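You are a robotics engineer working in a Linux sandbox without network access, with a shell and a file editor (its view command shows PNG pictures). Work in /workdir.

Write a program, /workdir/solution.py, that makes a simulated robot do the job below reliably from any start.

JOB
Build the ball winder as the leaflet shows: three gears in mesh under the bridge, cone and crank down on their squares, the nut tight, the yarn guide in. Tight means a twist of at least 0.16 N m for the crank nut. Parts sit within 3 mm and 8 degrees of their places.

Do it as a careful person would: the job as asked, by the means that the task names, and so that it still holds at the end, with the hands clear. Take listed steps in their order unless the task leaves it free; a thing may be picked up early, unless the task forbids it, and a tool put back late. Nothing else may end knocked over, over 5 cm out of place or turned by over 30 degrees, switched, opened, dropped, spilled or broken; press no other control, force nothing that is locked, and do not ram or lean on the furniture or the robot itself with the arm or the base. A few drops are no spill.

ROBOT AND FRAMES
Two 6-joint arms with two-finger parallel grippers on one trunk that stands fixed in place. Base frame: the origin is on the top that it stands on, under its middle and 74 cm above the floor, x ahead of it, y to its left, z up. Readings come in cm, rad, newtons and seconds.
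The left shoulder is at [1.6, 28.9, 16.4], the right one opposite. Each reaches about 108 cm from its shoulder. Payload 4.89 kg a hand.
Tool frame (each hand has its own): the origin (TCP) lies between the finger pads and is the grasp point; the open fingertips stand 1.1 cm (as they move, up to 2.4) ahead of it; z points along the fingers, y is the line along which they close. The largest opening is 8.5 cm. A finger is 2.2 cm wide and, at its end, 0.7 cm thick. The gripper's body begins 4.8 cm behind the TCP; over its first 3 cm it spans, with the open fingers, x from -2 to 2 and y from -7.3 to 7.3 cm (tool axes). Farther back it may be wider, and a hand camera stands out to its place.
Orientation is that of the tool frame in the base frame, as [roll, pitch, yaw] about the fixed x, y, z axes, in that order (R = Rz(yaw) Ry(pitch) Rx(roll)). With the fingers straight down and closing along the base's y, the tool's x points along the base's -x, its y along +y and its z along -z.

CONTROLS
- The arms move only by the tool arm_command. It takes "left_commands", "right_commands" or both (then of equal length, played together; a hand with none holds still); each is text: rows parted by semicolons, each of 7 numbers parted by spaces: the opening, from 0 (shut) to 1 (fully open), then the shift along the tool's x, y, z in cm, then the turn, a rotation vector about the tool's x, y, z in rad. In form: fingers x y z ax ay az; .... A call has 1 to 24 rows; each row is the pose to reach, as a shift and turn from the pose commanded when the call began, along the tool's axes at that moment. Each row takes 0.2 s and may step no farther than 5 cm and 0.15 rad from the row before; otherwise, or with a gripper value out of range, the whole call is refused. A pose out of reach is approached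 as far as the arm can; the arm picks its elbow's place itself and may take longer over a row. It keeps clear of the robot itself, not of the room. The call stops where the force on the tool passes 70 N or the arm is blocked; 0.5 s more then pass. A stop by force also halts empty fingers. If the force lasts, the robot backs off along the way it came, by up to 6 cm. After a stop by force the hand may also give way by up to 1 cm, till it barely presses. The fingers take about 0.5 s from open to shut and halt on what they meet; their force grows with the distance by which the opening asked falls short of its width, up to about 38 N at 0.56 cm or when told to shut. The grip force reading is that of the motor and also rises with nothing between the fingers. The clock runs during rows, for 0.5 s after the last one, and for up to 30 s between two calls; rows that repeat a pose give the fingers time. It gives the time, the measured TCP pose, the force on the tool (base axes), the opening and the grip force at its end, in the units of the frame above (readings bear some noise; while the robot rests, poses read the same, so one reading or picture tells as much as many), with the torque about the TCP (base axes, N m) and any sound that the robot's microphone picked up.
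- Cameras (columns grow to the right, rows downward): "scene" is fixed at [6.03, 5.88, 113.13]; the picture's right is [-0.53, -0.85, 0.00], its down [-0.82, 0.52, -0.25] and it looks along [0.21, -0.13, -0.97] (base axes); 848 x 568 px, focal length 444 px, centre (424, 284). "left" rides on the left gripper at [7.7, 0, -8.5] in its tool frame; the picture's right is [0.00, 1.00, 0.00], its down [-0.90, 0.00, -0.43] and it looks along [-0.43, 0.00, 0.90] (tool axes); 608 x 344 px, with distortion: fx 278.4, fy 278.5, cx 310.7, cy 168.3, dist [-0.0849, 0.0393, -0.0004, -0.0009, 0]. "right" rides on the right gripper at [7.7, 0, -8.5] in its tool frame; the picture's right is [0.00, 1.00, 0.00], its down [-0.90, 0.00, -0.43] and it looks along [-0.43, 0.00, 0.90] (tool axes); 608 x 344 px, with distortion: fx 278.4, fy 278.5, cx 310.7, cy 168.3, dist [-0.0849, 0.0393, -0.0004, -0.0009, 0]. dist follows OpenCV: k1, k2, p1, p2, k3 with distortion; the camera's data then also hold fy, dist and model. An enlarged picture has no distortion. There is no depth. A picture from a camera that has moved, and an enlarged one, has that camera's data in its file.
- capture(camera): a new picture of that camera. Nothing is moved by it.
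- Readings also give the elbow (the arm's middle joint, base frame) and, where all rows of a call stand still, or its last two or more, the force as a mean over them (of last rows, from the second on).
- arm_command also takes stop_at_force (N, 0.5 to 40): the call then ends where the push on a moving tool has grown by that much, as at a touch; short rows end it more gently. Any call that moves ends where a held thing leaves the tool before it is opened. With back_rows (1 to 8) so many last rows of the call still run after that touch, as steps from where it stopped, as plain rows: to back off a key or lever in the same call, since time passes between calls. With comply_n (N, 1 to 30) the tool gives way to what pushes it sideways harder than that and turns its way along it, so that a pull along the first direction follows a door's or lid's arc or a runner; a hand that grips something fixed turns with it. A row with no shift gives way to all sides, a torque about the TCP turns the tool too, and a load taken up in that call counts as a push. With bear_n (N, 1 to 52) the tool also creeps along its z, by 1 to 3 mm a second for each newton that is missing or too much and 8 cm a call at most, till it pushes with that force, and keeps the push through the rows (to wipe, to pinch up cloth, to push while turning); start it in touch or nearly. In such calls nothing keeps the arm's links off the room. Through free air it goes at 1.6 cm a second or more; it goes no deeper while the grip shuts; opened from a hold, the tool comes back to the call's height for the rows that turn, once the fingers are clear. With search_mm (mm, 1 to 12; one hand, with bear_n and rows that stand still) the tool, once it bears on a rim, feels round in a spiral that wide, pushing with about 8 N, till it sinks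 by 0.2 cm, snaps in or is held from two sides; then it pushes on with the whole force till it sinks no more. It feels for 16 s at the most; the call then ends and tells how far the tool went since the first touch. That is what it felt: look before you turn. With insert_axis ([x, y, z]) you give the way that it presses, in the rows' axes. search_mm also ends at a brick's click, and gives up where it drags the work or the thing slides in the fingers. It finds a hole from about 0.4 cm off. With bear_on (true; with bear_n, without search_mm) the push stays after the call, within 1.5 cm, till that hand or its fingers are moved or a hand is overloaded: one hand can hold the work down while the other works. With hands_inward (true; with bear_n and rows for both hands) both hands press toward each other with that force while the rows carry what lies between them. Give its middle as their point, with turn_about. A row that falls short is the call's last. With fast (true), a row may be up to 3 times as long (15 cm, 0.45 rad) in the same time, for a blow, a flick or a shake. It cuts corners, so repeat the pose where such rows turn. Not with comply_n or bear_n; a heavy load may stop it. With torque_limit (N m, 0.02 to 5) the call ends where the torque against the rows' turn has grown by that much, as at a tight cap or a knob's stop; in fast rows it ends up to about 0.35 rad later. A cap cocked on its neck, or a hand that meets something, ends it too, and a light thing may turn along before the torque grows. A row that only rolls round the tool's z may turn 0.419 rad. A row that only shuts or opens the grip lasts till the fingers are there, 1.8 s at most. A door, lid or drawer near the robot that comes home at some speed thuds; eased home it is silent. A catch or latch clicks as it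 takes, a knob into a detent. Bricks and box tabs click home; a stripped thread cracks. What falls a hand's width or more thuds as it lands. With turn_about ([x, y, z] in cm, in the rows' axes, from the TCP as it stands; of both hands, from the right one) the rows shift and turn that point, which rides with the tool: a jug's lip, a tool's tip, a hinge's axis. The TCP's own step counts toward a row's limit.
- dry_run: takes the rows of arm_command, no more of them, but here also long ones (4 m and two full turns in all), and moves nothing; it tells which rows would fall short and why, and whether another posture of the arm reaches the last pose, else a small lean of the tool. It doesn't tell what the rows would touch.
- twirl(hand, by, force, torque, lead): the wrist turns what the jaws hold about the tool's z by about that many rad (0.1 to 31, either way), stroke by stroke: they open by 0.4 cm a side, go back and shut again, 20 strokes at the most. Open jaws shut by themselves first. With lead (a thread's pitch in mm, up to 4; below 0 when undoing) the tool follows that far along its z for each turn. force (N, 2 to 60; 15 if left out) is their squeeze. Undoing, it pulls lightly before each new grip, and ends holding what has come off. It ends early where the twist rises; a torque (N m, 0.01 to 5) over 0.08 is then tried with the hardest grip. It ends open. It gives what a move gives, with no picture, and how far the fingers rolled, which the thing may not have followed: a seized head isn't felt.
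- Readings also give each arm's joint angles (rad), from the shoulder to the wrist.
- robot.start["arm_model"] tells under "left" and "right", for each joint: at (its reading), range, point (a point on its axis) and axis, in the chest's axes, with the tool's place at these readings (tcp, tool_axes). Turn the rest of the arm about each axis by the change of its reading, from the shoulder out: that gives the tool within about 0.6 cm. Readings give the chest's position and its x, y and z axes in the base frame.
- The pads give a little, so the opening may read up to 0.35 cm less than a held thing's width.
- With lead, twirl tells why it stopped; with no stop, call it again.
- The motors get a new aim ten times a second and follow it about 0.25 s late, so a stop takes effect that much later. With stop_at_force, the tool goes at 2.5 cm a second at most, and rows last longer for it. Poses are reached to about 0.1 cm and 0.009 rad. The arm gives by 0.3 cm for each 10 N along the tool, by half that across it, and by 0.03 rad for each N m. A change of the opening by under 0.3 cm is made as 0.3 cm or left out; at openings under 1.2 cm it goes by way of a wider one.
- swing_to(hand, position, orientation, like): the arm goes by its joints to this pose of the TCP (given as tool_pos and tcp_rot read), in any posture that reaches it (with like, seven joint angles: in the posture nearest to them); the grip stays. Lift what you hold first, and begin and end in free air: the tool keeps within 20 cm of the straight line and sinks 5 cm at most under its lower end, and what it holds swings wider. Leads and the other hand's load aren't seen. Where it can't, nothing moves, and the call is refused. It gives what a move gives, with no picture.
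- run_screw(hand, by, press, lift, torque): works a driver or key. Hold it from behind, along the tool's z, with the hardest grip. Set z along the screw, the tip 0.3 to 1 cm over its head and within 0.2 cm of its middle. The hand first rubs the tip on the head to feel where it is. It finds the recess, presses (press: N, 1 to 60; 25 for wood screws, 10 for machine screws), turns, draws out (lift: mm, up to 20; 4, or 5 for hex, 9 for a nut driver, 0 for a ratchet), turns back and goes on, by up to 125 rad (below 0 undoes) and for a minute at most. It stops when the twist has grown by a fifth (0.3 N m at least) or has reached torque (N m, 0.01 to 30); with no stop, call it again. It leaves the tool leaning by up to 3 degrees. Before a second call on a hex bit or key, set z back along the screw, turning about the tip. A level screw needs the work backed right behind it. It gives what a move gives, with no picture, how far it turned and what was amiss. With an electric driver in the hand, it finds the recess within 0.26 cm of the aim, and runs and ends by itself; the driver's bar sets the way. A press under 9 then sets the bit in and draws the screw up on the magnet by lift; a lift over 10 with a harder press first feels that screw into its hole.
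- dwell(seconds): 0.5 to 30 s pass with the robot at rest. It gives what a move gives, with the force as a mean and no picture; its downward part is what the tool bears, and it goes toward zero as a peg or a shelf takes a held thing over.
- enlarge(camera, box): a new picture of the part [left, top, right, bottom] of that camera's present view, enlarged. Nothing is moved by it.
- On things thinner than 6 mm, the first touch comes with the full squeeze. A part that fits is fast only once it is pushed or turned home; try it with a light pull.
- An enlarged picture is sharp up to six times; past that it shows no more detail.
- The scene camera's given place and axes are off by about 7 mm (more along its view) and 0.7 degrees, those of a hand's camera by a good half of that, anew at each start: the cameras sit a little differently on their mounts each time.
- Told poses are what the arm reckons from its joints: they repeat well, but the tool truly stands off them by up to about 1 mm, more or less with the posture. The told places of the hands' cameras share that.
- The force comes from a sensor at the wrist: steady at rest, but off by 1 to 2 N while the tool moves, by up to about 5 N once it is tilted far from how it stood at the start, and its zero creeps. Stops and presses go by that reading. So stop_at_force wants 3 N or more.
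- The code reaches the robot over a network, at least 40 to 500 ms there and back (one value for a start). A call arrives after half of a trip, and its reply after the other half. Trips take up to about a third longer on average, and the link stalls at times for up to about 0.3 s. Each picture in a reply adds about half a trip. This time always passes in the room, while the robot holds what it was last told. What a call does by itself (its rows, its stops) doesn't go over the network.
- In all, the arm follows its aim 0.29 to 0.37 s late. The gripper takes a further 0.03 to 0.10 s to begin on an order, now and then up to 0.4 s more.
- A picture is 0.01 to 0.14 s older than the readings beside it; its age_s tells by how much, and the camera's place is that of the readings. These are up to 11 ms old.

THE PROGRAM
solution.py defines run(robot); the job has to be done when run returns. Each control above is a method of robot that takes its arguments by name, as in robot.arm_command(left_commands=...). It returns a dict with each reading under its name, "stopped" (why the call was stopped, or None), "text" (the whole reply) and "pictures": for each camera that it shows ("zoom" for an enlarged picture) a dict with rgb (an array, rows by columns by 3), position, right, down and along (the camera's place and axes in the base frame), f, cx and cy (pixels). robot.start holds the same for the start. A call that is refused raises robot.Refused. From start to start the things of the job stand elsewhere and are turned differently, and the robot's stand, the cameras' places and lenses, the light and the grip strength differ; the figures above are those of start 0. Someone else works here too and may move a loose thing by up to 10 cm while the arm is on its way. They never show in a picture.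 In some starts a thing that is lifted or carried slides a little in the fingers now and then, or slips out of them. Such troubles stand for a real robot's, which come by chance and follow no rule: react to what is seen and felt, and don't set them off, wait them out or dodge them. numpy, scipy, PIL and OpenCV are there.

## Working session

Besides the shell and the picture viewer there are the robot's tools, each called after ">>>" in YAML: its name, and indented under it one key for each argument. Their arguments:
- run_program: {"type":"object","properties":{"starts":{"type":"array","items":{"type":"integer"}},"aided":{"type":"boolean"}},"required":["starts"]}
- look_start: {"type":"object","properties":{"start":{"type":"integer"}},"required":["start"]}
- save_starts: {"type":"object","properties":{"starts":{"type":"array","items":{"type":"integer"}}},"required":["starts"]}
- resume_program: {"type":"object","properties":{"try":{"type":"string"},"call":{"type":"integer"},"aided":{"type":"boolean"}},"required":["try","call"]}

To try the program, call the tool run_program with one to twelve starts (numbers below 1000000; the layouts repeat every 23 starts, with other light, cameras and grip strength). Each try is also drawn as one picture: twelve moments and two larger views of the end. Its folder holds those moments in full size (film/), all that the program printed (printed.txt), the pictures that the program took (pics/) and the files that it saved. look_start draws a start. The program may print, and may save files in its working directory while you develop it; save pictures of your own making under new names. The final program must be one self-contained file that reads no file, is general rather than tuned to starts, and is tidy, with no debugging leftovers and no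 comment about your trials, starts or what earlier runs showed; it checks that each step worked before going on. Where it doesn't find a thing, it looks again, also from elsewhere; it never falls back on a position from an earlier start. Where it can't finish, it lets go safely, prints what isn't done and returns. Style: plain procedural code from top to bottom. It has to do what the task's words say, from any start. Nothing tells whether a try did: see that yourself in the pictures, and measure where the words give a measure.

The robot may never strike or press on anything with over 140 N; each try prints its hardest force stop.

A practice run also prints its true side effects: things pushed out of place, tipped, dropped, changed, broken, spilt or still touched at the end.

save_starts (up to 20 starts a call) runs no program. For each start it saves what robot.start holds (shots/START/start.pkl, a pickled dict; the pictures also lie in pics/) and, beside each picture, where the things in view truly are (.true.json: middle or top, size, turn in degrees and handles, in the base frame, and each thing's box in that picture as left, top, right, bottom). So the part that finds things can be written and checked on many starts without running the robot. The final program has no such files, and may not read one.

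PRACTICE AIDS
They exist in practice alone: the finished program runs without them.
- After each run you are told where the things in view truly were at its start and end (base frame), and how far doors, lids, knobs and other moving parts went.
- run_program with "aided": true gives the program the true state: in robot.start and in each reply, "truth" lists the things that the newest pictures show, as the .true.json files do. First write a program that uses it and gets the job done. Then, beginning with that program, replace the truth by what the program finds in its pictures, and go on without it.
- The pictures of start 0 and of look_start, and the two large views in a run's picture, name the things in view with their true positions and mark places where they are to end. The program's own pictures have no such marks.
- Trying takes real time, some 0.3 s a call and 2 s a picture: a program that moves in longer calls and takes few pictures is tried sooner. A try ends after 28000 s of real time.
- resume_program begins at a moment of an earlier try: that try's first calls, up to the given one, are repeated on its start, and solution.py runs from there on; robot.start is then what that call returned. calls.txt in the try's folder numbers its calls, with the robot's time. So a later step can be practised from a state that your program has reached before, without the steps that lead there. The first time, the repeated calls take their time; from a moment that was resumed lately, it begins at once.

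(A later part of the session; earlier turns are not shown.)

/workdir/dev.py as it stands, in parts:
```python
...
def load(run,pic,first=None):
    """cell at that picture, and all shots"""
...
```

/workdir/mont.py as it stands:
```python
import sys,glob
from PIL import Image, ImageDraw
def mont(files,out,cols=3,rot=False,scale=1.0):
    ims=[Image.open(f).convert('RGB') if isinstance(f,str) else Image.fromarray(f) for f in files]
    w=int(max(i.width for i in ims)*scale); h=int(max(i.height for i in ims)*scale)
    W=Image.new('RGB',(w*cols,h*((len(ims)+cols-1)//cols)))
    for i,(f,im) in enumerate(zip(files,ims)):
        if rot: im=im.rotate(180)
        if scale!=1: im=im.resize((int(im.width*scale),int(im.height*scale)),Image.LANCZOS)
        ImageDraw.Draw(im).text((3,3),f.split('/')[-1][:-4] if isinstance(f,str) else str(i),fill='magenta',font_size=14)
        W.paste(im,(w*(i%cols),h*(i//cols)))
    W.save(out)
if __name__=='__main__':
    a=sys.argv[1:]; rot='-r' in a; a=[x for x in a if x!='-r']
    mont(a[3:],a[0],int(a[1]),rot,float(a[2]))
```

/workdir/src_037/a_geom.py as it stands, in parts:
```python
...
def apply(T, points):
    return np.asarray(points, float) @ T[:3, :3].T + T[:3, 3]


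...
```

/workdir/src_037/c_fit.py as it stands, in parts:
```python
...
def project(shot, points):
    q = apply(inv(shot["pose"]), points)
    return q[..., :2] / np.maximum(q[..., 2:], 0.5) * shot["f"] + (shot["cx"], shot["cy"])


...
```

View /workdir/v/b.png

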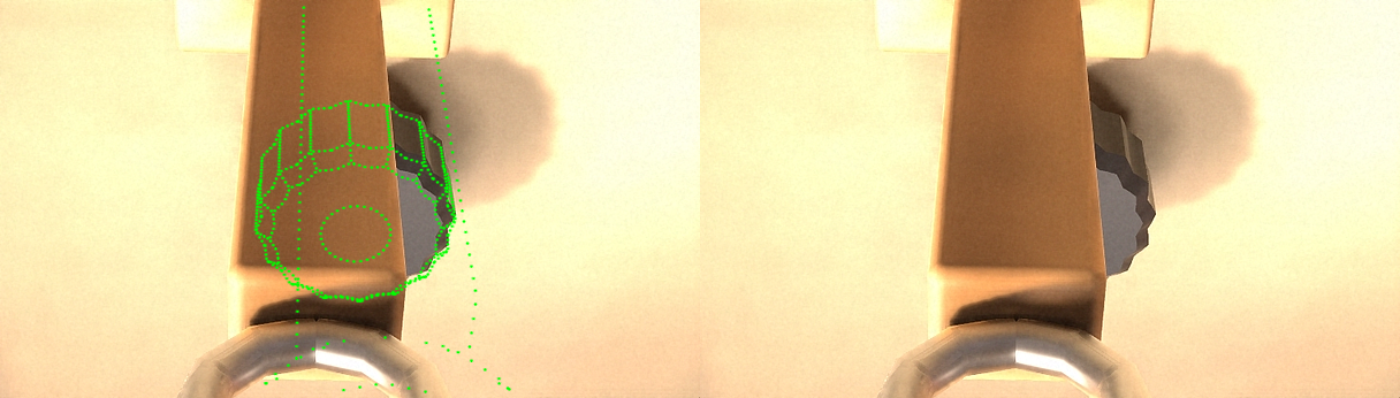

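```bash
cd /workdir && for s in 102 111 114; do echo "== $s"; sed -n '/DROP bridge/,$p' runs/038_start$s/notes.txt | grep -vE "^ *(> look_for|< look_for|> confirm|< confirm|= is_seated|> close_in|dry)" | cut -c1-190 | awk '!(/= locate/ && !/pic[0-9]+ pic/ && !/13.00/)' | head -60; done
```

```text
== 102
    DROP bridge from [30.74 -1.88 13.05] truth [34.8, -2.0, 1.8] tilt 14 yaw -89.0
    > lose  right #350 t=632
    < lose  -> False  
  < fit_part  -> False  
    > search_near  bridge (31.71 -1.80 0.93 h-0.0 t0.2) #352 t=635
      = locate  bridge [pic72] (31.71 -1.80 0.93 h-0.0 t0.2) 13.00 -> [0.75 (34.82 -2.08 1.23 h1.5 t7.1)]  (115s)
        = locate  bridge [pic73 pic74] (34.88 -2.06 1.51 h1.3 t15.9) -> [0.65 (34.88 -2.01 1.45 h1.5 t14.9)]  (18s)
    < search_near  -> [pic73 pic74]  (152s)
  < close_in  -> None  (27s)
      = locate  bridge [pic75 pic76] (34.90 -2.04 1.77 h1.7 t25.2) -> [0.66 (34.90 -2.04 1.45 h1.5 t15.2)]  (21s)
  < close_in  -> None  (29s)
      = locate  bridge [pic77 pic78] (34.89 -2.02 1.80 h1.7 t25.3) -> [0.67 (34.90 -2.03 1.47 h1.6 t14.9)]  (20s)
  < close_in  -> None  (30s)
  > nudge  bridge #380 t=812
    #383 t=849 arm_command {'stop_at_force': 8} [34.78, -13.65, 3.98] F [0.0, 0.5, -0.5] M [-0.04, 0.04, -0.01] w 0.0 | row 18 (right hand): the force on the tool changed by as much as was a
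  < nudge  -> None  
      = locate  bridge [pic79 pic80] (34.74 -1.30 1.78 h0.7 t25.9) -> [0.58 (34.75 -1.36 1.58 h0.7 t12.6)]  (20s)
  < close_in  -> None  (34s)
      = locate  bridge [pic81 pic82] (34.88 -1.38 1.78 h1.0 t24.9) -> [0.65 (34.88 -1.37 1.44 h0.8 t14.6)]  (19s)
  < close_in  -> None  (25s)
      = locate  bridge [pic83 pic84] (34.86 -1.41 1.47 h0.5 t14.5) -> [0.67 (34.86 -1.37 1.47 h0.8 t13.8)]  (20s)
  < close_in  -> None  (29s)
  > nudge  bridge #412 t=996
    #415 t=1034 arm_command {'stop_at_force': 8} [34.71, -8.5, 4.01] F [0.2, -1.2, -0.3] M [0.16, 0.04, 0.0] w 0.0 |  []
    #416 t=1035 arm_command {'stop_at_force': 8} [34.78, -8.06, 4.04] F [0.1, -0.7, -0.7] M [0.08, 0.02, -0.01] w 0.0 |  []
  < nudge  -> None  
    refined bridge [pic86] 0.64 (34.40 3.54 1.08 h0.3 t12.9) by [-0.03 -0.15 -0.27] [ -1.2  -10.58   0.17]
    refined bridge [pic85 pic86] 0.58 (34.35 3.66 1.39 h0.2 t7.1) by [0.   0.11 0.33] [1.77 5.75 0.01]
  < close_in  -> plan[left direct=False cost=28.7 w=6.1/8.3 G=(0.29 6.85 2.30 h75.9 t45.3)]  (20s)
  > take_hold  bridge plan[left direct=False cost=28.7 w=6.1/8.3 G=(0.29 6.85 2.30 h75.9 t45.3)] #427 t=1072
    #429 t=1076 arm_command {'stop_at_force': 8} [34.37, 10.49, 3.73] F [-0.6, -0.9, -1.9] M [-0.06, -0.04, 0.06] w 6.12 |  []
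  < take_hold  -> True  
  > lift  bridge plan[left direct=False cost=28.7 w=6.1/8.3 G=(0.29 6.85 2.30 h75.9 t45.3)] #430 t=1078
    #431 t=1081 arm_command {'comply_n': 2, 'stop_at_force': 25} [34.5, 10.65, 5.2] F [0.1, -1.4, -2.7] M [-0.06, -0.06, 0.13] w 3.95 |  []
  < lift  -> True  
  > put_down  bridge plan[left direct=False cost=28.7 w=6.1/8.3 G=(0.29 6.85 2.30 h75.9 t45.3)] #431 t=1081
    refined bridge [pic87] 0.40 (34.41 3.54 2.65 h-0.3 t4.0) by [-0.19 -0.23 -0.33] [-1.57  9.39 -2.2 ]
    refined bridge [pic87] 0.34 (34.47 3.44 3.73 h-0.0 t26.8) by [-0.01  0.08  0.05] [-2.43  4.87 -2.48]
    refined bridge [pic87] 0.36 (34.54 3.70 4.45 h1.1 t33.7) by [-0.02 -0.04 -0.07] [ 1.93 -0.94  0.09]
    refined bridge [pic87] 0.37 (34.54 3.60 4.15 h1.3 t32.2) by [-0.01  0.01 -0.  ] [-0.52 -1.07  0.34]
    #435 t=1086 arm_command {} [37.62, 13.31, 9.39] F [-0.5, -1.2, -2.3] M [-0.07, -0.03, 0.02] w 0.0 | row 5 (left hand): the held thing left the tool; the commanded pose is now  []
    > lose  left #435 t=1086
    < lose  -> False  
  < put_down  -> False  
    CAP
< do_step  -> False  (549s)
== 111
    DROP bridge from [22.57  3.35 11.69] truth [28.2, 3.6, 2.5] tilt 138 yaw -89.0
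    > lose  left #180 t=241
    < lose  -> False  
  < fit_part  -> False  
    > search_near  bridge (26.54 3.25 0.90 h-0.3 t0.1) #182 t=244
      = locate  bridge [pic39] (26.54 3.25 0.90 h-0.3 t0.1) 13.00 -> [0.80 (27.86 3.50 2.24 h1.2 t42.9)]  (111s)
        = locate  bridge [pic40 pic41] (27.81 3.51 2.25 h1.3 t42.6) -> [0.75 (27.81 3.52 2.22 h1.3 t42.0)]  (21s)
    < search_near  -> [pic40 pic41]  (150s)
  < close_in  -> None  (17s)
      = locate  bridge [pic42 pic43] (27.83 3.49 2.25 h1.3 t42.5) -> [0.70 (27.83 3.51 2.16 h1.3 t41.8)]  (21s)
  < close_in  -> None  (15s)
      = locate  bridge [pic44 pic45] (27.81 3.53 2.26 h1.3 t42.6) -> [0.75 (27.81 3.54 2.25 h1.2 t42.0)]  (20s)
  < close_in  -> None  (17s)
  > nudge  bridge #210 t=408
    #213 t=446 arm_command {'stop_at_force': 8} [29.65, 11.24, 4.21] F [0.9, 1.7, 1.9] M [-0.13, 0.01, 0.11] w 0.0 |  []
    #214 t=447 arm_command {'stop_at_force': 8} [29.64, 10.31, 4.23] F [1.2, 2.1, 1.9] M [-0.15, 0.02, 0.14] w 0.0 |  []
  < nudge  -> None  
      = locate  bridge [pic46 pic47] (28.75 -0.99 1.70 h0.3 t22.8) -> [0.72 (28.75 -0.99 1.64 h0.2 t22.0)]  (19s)
  < close_in  -> None  (25s)
      = locate  bridge [pic48 pic49] (28.76 -1.02 1.71 h0.3 t22.6) -> [0.67 (28.76 -1.00 1.60 h0.3 t21.8)]  (21s)
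  < close_in  -> None  (24s)
      = locate  bridge [pic50 pic51] (28.77 -1.00 1.73 h0.3 t22.7) -> [0.64 (28.77 -1.01 1.60 h0.2 t21.7)]  (21s)
  < close_in  -> None  (28s)
  > nudge  bridge #241 t=588
    #244 t=625 arm_command {'stop_at_force': 8} [28.87, -8.7, 3.94] F [0.7, 0.8, 1.0] M [-0.12, 0.07, 0.0] w 0.0 |  []
    #245 t=627 arm_command {'stop_at_force': 8} [28.92, -7.68, 3.92] F [0.5, 0.7, 0.1] M [-0.15, 0.03, 0.0] w 0.0 |  []
  < nudge  -> None  
      = locate  bridge [pic52 pic53] (29.04 4.19 1.59 h0.0 t21.1) -> [0.68 (29.05 4.21 1.56 h0.0 t19.4)]  (21s)
  < close_in  -> None  (28s)
      = locate  bridge [pic54 pic55] (29.06 4.18 1.60 h0.0 t21.1) -> [0.70 (29.06 4.20 1.55 h0.1 t19.5)]  (20s)
  < close_in  -> None  (28s)
      = locate  bridge [pic56 pic57] (29.06 4.20 1.59 h0.0 t20.7) -> [0.72 (29.07 4.21 1.54 h0.0 t19.3)]  (21s)
  < close_in  -> None  (27s)
  > nudge  bridge #272 t=770
    #275 t=808 arm_command {'stop_at_force': 8} [29.23, 11.86, 4.01] F [0.6, 1.6, 1.1] M [-0.15, 0.02, 0.0] w 0.0 |  []
    #276 t=809 arm_command {'stop_at_force': 8} [29.24, 10.88, 3.94] F [0.0, 1.1, 0.4] M [-0.14, -0.03, 0.01] w 0.0 |  []
  < nudge  -> None  
    CAP
< do_step  -> False  (679s)
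== 114
    DROP bridge from [27.7  -1.59 13.  ] truth [32.8, -1.2, 2.6] tilt 46 yaw -90.0
    > lose  right #216 t=387
    < lose  -> False  
  < fit_part  -> False  
    > search_near  bridge (31.64 -1.70 0.95 h-0.7 t0.2) #218 t=390
      = locate  bridge [pic43] (31.64 -1.70 0.95 h-0.7 t0.2) 13.00 -> [0.82 (32.48 -1.15 2.34 h0.1 t46.8)]  (117s)
        = locate  bridge [pic44 pic45] (32.47 -1.18 2.36 h0.1 t46.8) -> [0.80 (32.47 -1.17 2.32 h0.1 t46.4)]  (19s)
    < search_near  -> [pic44 pic45]  (153s)
    refined bridge [pic46] 0.77 (32.41 -1.25 2.43 h-0.0 t46.8) by [-0.05 -0.08  0.11] [-0.19  0.4  -0.01]
    refined bridge [pic44 pic45 pic46] 0.76 (32.46 -1.18 2.33 h0.1 t46.4) by [ 0.05  0.07 -0.1 ] [ 0.23 -0.43  0.01]
  < close_in  -> plan[right direct=False cost=39.7 w=2.3/5.4 G=(-2.91 -8.16 1.99 h-70.0 t60.8)]  (16s)
  > take_hold  bridge plan[right direct=False cost=39.7 w=2.3/5.4 G=(-2.91 -8.16 1.99 h-70.0 t60.8)] #234 t=485
    #236 t=490 arm_command {'stop_at_force': 8} [31.89, -9.37, 5.93] F [0.4, 0.6, 1.0] M [-0.11, 0.06, 0.12] w 2.32 |  []
  < take_hold  -> False  
      = locate  bridge [pic47 pic48] (34.85 -1.16 1.40 h-1.5 t14.1) -> [0.73 (34.82 -1.15 1.39 h-1.4 t13.5)]  (20s)
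  < close_in  -> None  (30s)
      = locate  bridge [pic49 pic50] (34.83 -1.14 1.85 h-1.2 t25.1) -> [0.72 (34.82 -1.16 1.41 h-1.4 t14.4)]  (19s)
  < close_in  -> None  (31s)
  > nudge  bridge #255 t=577
    #258 t=615 arm_command {'stop_at_force': 8} [34.66, -8.32, 3.93] F [0.2, 0.2, 1.0] M [-0.08, 0.0, -0.02] w 0.0 |  []
    #259 t=616 arm_command {'stop_at_force': 8} [34.74, -7.81, 3.99] F [-0.3, 0.1, 1.1] M [-0.07, -0.06, -0.01] w 0.0 |  []
  < nudge  -> None  
      = locate  bridge [pic51 pic52] (34.45 4.06 1.38 h-0.0 t11.3) -> [0.56 (34.55 4.04 1.48 h-0.4 t12.5)]  (21s)
    refined bridge [pic53] 0.68 (34.50 4.07 1.33 h0.3 t8.4) by [-0.02  0.03 -0.15] [0.08 4.13 0.75]
    refined bridge [pic51 pic52 pic53] 0.54 (34.53 4.03 1.49 h-0.2 t12.2) by [-0.   -0.03  0.16] [ 0.05 -3.79 -0.56]
  < close_in  -> plan[right direct=False cost=26.4 w=7.4/8.5 G=(0.52 5.34 1.86 h61.5 t23.7)]  (28s)
  > take_hold  bridge plan[right direct=False cost=26.4 w=7.4/8.5 G=(0.52 5.34 1.86 h61.5 t23.7)] #276 t=686
    #278 t=691 arm_command {'stop_at_force': 8} [34.71, 9.37, 3.22] F [-0.6, 0.7, 0.8] M [-0.09, -0.08, 0.0] w 7.45 |  []
    #279 t=692 arm_command {} [35.23, 9.53, 4.39] F [2.3, 0.5, 4.5] M [-0.09, -0.21, 0.01] w 0.0 | row 1 (right hand): the force on the tool passed its limit at 70 N (the rea ['stops so far:
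  < take_hold  -> False  
    refined bridge [pic55] 0.64 (33.72 4.45 0.94 h1.8 t1.0) by [-0.08 -0.02 -0.04] [-0.51  1.03 -0.18]
    refined bridge [pic54 pic55] 0.64 (33.75 4.47 1.01 h1.9 t3.2) by [0.06 0.02 0.07] [0.16 2.37 0.09]
  < close_in  -> plan[left direct=False cost=23.2 w=7.4/8.5 G=(0.01 5.00 2.22 h-120.0 t0.2)]  (16s)
  > take_hold  bridge plan[left direct=False cost=23.2 w=7.4/8.5 G=(0.01 5.00 2.22 h-120.0 t0.2)] #291 t=727
    #293 t=732 arm_command {'stop_at_force': 8} [33.68, 9.47, 3.22] F [1.3, 1.1, -0.4] M [-0.17, 0.17, 0.01] w 7.45 |  ['stops so far: 1, the hardest at 70 N']
  < take_hold  -> True  
  > lift  bridge plan[left direct=False cost=23.2 w=7.4/8.5 G=(0.01 5.00 2.22 h-120.0 t0.2)] #294 t=734
    #295 t=737 arm_command {'comply_n': 2, 'stop_at_force': 25} [34.45, 9.96, 4.67] F [5.5, 0.3, -1.1] M [-0.05, -0.1, 0.79] w 4.68 |  ['stops so far: 1, the hardest at 70 N']
    > lose  left #295 t=737
      #297 t=740 arm_command {'stop_at_force': 5} [34.61, 9.99, 4.01] F [6.6, 1.2, -0.6] M [-0.16, 0.01, 0.86] w 4.59 | row 4 (left hand): the force on the tool changed by as much as was ask
    < lose  -> False  
  < lift  -> False  
    > search_near  bridge (34.42 4.44 1.61 h10.7 t7.4) #299 t=744
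      = locate  bridge [pic56] (34.42 4.44 1.61 h10.7 t7.4) 13.00 -> [0.77 (34.27 4.74 0.97 h-3.1 t1.6)]  (3s)
    < search_near  -> [pic57]  (4s)
    refined bridge [pic58] 0.71 (34.26 4.68 0.96 h-3.0 t0.8) by [-0.01 -0.09 -0.03] [-0.27 -1.51  0.1 ]
    refined bridge [pic57 pic58] 0.65 (34.27 4.76 1.03 h-3.1 t1.1) by [0.01 0.07 0.07] [ 0.33 -0.26 -0.07]
  < close_in  -> plan[left direct=False cost=24.3 w=6.0/8.2 G=(0.18 5.78 2.57 h74.7 t44.8)]  (14s)
  > take_hold  bridge plan[left direct=False cost=24.3 w=6.0/8.2 G=(0.18 5.78 2.57 h74.7 t44.8)] #311 t=775
    #313 t=780 arm_command {'stop_at_force': 8} [34.76, 10.41, 3.47] F [0.2, 0.6, -2.4] M [-0.29, 0.12, -0.07] w 6.05 |  ['stops so far: 1, the hardest at 70 N']
  < take_hold  -> True  
  > lift  bridge plan[left direct=False cost=24.3 w=6.0/8.2 G=(0.18 5.78 2.57 h74.7 t44.8)] #314 t=782
    #315 t=784 arm_command {'comply_n': 2, 'stop_at_force': 25} [34.21, 10.66, 4.43] F [-1.2, 2.3, -0.1] M [-0.21, 0.08, -0.01] w 0.76 | row 8 (left hand): the held thing left the tool; the 
    > lose  left #315 t=784
      #317 t=786 arm_command {'stop_at_force': 5} [34.2, 10.66, 3.98] F [-0.3, 0.2, -1.7] M [-0.27, 0.11, -0.01] w 0.76 | row 4 (left hand): the force on the tool changed by as much as was a
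    < lose  -> False  
  < lift  -> False  
    > search_near  bridge (34.47 4.64 1.11 h-1.1 t1.7) #319 t=789
      = locate  bridge [pic59] (34.47 4.64 1.11 h-1.1 t1.7) 13.00 -> [0.77 (35.02 4.35 1.05 h-5.9 t3.5)]  (122s)
    < search_near  -> [pic60]  (123s)
```

```bash
cd /workdir && cat > t45.py <<'E'
from dev import *
cell,shots,L,PP=load('runs/038_start113',38)
ims=[]
for p,T in ((38,None),(46,None),(55,None),(60,None)):
    s=shots[p]; T=PP[p]['at'].get('bridge',PP[p+1]['at'].get('bridge'))
    xs,ys=np.meshgrid(np.arange(-11.2,11.2,0.016),np.arange(-2.3,2.3,0.016))
    uv=project(s,apply(T,np.stack([ys,xs,0*xs+0.9],-1)))
    ims.append(cv2.remap(s['rgb'],uv[...,0].astype(np.float32),uv[...,1].astype(np.float32),cv2.INTER_CUBIC))
cv2.imwrite('v/a.png',np.vstack(ims)[...,::-1])
E
python3 t45.py
```

```text
(no output)
```

View /workdir/v/a.png

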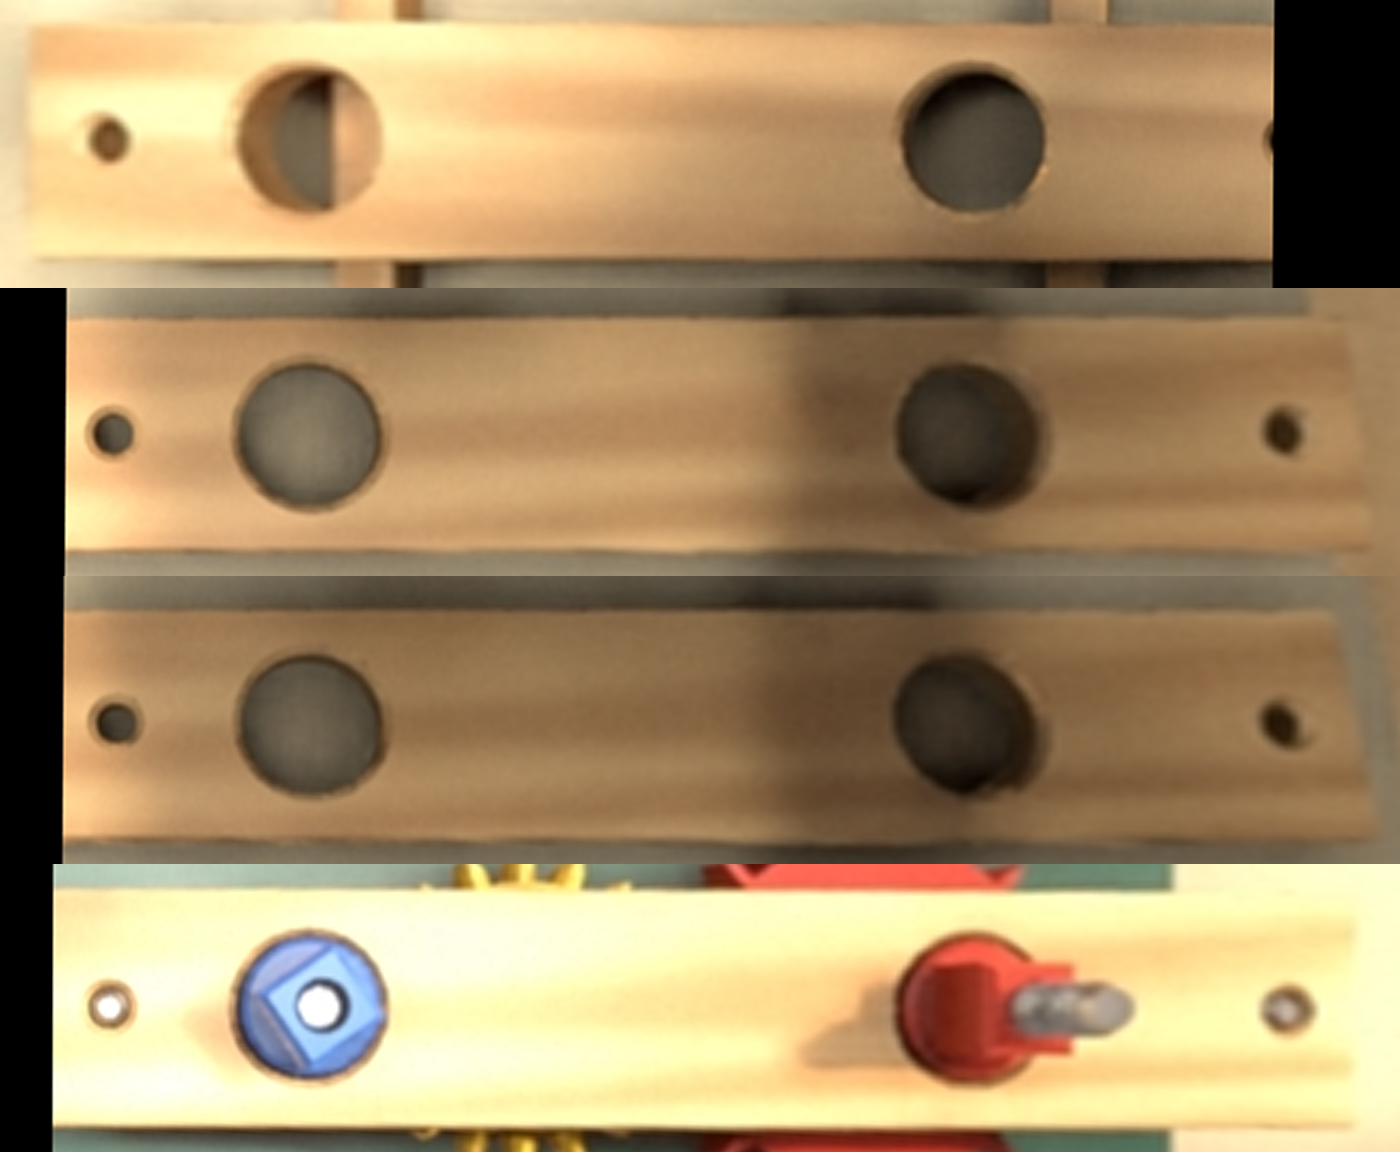

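```bash
cd /workdir && wc -l src/*.py && cat src/i_hold.py
```

```text
  173 src/a_geom.py
   87 src/b_parts.py
  181 src/c_fit.py
  126 src/d_arm.py
  193 src/e_room.py
  134 src/f_find.py
  246 src/g_look.py
  176 src/h_task.py
  162 src/i_hold.py
  195 src/j_fit.py
   55 src/k_run.py
 1728 total
def close_in(cell, name, shots):
    """Bring a hand over the part and look once more from there. Gives the plan to follow, or None."""
    for _ in range(3):
        old = cell["at"][name]
        plan = next((plan for plan in islice(plans_for(cell, name), 25) if travel(
            cell, plan["hand"], plan["ready"], plan["wide"], [plan["ready"] @ shift(0, 0, BACK + 0.4)])), None)
        if plan is None:
            return None
        shots = [*shots[-2:], take(cell, plan["hand"], name, old, 1.5)]
        others = sight_blocks(cell, shots, name)
        support, T = refined(name, old, shots[-1:], others)
        if support < 1.2 * SUPPORT[name]:
            support, T = max((support, T), locate(cell, name, shots[-1:], old), key=lambda fit: fit[0])
        if support < SUPPORT[name]:
            return None
        # Pictures from several ways give the depth better, as long as their told places agree.
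        joint = refined(name, T, shots, others)[1]
        if edge_support(SHAPES[name], joint, shots[-1:], others) > 0.9 * support:
            T = joint
        cell["at"][name] = above_ground(cell, name, T, shots[-1])
        change = to_vector(inv(old) @ cell["at"][name])
        if np.linalg.norm(change[:3]) < 0.5 and np.linalg.norm(change[3:]) < 0.1:
            return plan
    return None


def held_at(cell, hand):
    return tool_pose(cell, hand) @ cell["held"][hand][1]


def holds(cell, hand, plan):
    return abs(cell["now"][hand + "_width"] - plan["width"]) < 0.5


def lift(cell, name, plan):
    """Raise the held part straight up until it is off whatever it sat on. Tells whether it is still held."""
    hand = plan["hand"]
    shape, T, least = SHAPES[name], held_at(cell, hand), 2.0 if name == "guide" else 1.5
    under = [(SHAPES[other], U) for other, U in cell["at"].items()
             if other != "board" and gap_between(shape, T, SHAPES[other], U) < 0.1]
    if under:
        clear = (z for z in np.arange(least, 9, 0.5)
                 if all(gap_between(shape, shift(0, 0, z) @ T, *other) > 0.5 for other in under))
        slide(cell, hand, next(clear, 9), 25)
    else:
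        move(cell, hand, [shift(0, 0, least + 1) @ cell["aim"][hand]], length=0.8)
    return holds(cell, hand, plan) or lose(cell, hand)


def take_hold(cell, name, plan):
    """Bring the fingers round the part and close them. Tells whether it is between them."""
    hand, tool = plan["hand"], cell["at"][name] @ plan["pose"]
    cell["tried"].append(tool)
    move(cell, hand, [tool @ shift(0, 0, 1.5 - BACK)], plan["opening"])
    if move(cell, hand, [tool], length=0.5, stop_at_force=8):
        move(cell, hand, [tool], 0.0)
        width = cell["now"][hand + "_width"]
        # A part that is only to be put down again may turn a little as the fingers close on it.
        if not plan["direct"] and width > 0.7 and abs(width - plan["width"]) < 1.2:
            plan["width"] = width
        if holds(cell, hand, plan):
            cell["held"][hand] = (name, inv(plan["pose"]))
            del cell["at"][name]
            return True
    let_go(cell, hand, plan["opening"])
    return False


def lose(cell, hand):
    """The part has slipped. If the fingers still pinch it, they set it down on the spot; else it has fallen a little
    back along their way. There it is to be looked for."""
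    move(cell, hand, [cell["aim"][hand]], 0.0)
    name, T, width = cell["held"][hand][0], held_at(cell, hand), cell["now"][hand + "_width"]
    back = (cell["tried"][-1] - cell["aim"][hand])[:3, 3] * (1, 1, 0)
    spot = apply(T, SHAPES[name]["middle"]) + unit(back) * min(4.0, np.linalg.norm(back))
    cell["at"][name], cell["lost"] = resting(cell, name, spot, T), True
    del cell["held"][hand]
    if width > 0.4:
        move(cell, hand, [shift(0, 0, 2 - cell["aim"][hand][2, 3]) @ cell["aim"][hand]], length=0.4, stop_at_force=5)
        move(cell, hand, [cell["aim"][hand]], width + 1.5)
    move(cell, hand, [shift(0, 0, 7) @ cell["aim"][hand]], length=1.5)
    return False


def let_go(cell, hand, opening):
    """Open the fingers and draw the hand back."""
    if hand in cell["held"]:
        cell["at"][cell["held"][hand][0]] = held_at(cell, hand)
        del cell["held"][hand]
    move(cell, hand, [cell["aim"][hand]], opening)
    move(cell, hand, [cell["aim"][hand] @ shift(0, 0, -BACK)], length=1.5)


def check_grip(cell, hand):
    """See how the part sits in the fingers, where it may have slid or swung. Tells whether it was seen there."""
    name, grip = cell["held"][hand]
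    shot = take(cell, hand, name, held_at(cell, hand), 1.5)
    tool = shot["tool"]
    support, T = refined(name, tool @ grip, [shot], (), (0.15, 0.1, 0.05))
    if support < 1.5 * SUPPORT[name]:
        pads = tool @ shift(0, 0, 1.5)
        guesses = [pads @ turn((0, 1, 0), swing) @ inv(pads) @ tool @ grip for swing in range(-40, 41, 4)]
        for _, U in best_matches(SHAPES[name], guesses, shot, 2.0, 0.1, ways=tool[:3, [0, 2]].T)[:3]:
            support, T = max((support, T), refined(name, U, [shot], (), (0.15, 0.1, 0.05)), key=lambda fit: fit[0])
    if support > SUPPORT[name]:
        cell["held"][hand] = (name, inv(tool) @ T)
    return support > SUPPORT[name]


def carry(cell, plan, tools, rise):
    """Carry the held part to this height over the first of the tool's poses that the arm can reach.

    Tells whether the way is over: the hand is there, or the part has slipped."""
    hand = plan["hand"]
    return any(travel(cell, hand, shift(0, 0, rise) @ T, then=[T]) or not holds(cell, hand, plan) for T in tools)


def put_down(cell, name, plan):
    """Set the held part on a free piece of the board."""
    hand = plan["hand"]
    check_grip(cell, hand)
    grasp = dict(plan, pose=inv(cell["held"][hand][1]))
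    places = places_for(cell, hand, name, grasp, rests(cell, name, grasp, free_spot(cell, hand, name)))
    carry(cell, plan, (T @ grasp["pose"] for _, T in places), 2.0)
    if not holds(cell, hand, plan):
        return lose(cell, hand)
    low = apply(held_at(cell, hand), SHAPES[name]["corners"])[:, 2].min()
    move(cell, hand, [shift(0, 0, -low - 0.5) @ cell["aim"][hand]], length=0.25, stop_at_force=5)
    let_go(cell, hand, plan["width"] + 1.2)


def pushes_for(cell, name):
    """Ways to push the part toward free ground with the shut fingers, about the best first: hand, poses and shift."""
    shape, T, fist = SHAPES[name], shift(0, 0, 0.3) @ cell["at"][name], hand_shape(0.0)
    skin, middle, room = apply(T, shape["skin"]), apply(T, shape["middle"]), room_around(cell, shape, T, [name])
    sides, options = dict(cell, furniture=cell["furniture"][1:]), []
    for way in ring(1.0, 0, n=24) if room > -0.3 else ():
        if all(room_around(cell, shape, pose(far * way) @ T, [name]) > room - 0.4 for far in (1, 2.5, 5)):
            gain = room_around(sides, shape, pose(5 * way) @ T, [name, "board"]) + way @ unit((38, 0, 0) - middle) / 2
            behind = ((middle - skin) @ way)[np.abs((skin - middle) @ np.cross(UP, way)) < 1.6].max() + 2.0
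            for yaw, lean in product(range(0, 360, 45), (0, 20, -20, 40, -40)):
                tips = (*(middle - behind * way)[:2], skin[:, 2].min() + 0.3 + abs(lean) / 55)
                options.append((abs(lean) / 15 - 2 * gain, pose(tips) @ down(yaw, lean) @ shift(0, 0, -2.4), way))
    for _, tool, way in sorted(options, key=lambda option: option[0]):
        path = [tool @ shift(0, 0, -BACK), tool, pose(3 * way) @ tool, pose(6 * way) @ tool]
        if all(room_around(cell, fist, U, [name][:k > 1]) > 0.3 for k, U in enumerate(path)):
            costs = {hand: max(awkward(cell, hand, U) for U in path) for hand in HANDS}
            if min(costs.values()) < 9:
                yield min(HANDS, key=costs.get), path, way


def nudge(cell, name):
    """Push the part out of a corner where the fingers get no hold on it."""
    for hand, path, way in islice(pushes_for(cell, name), 8):
        if travel(cell, hand, path[0], 0.0, path[1:]):
            move(cell, hand, path[1:], length=0.5, stop_at_force=8)
            clear = pose(-0.5 * way) @ cell["aim"][hand]
            move(cell, hand, [clear, clear @ shift(0, 0, -BACK)], length=1.5)
            cell["at"][name] = pose(4 * way) @ cell["at"][name]
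            return
```

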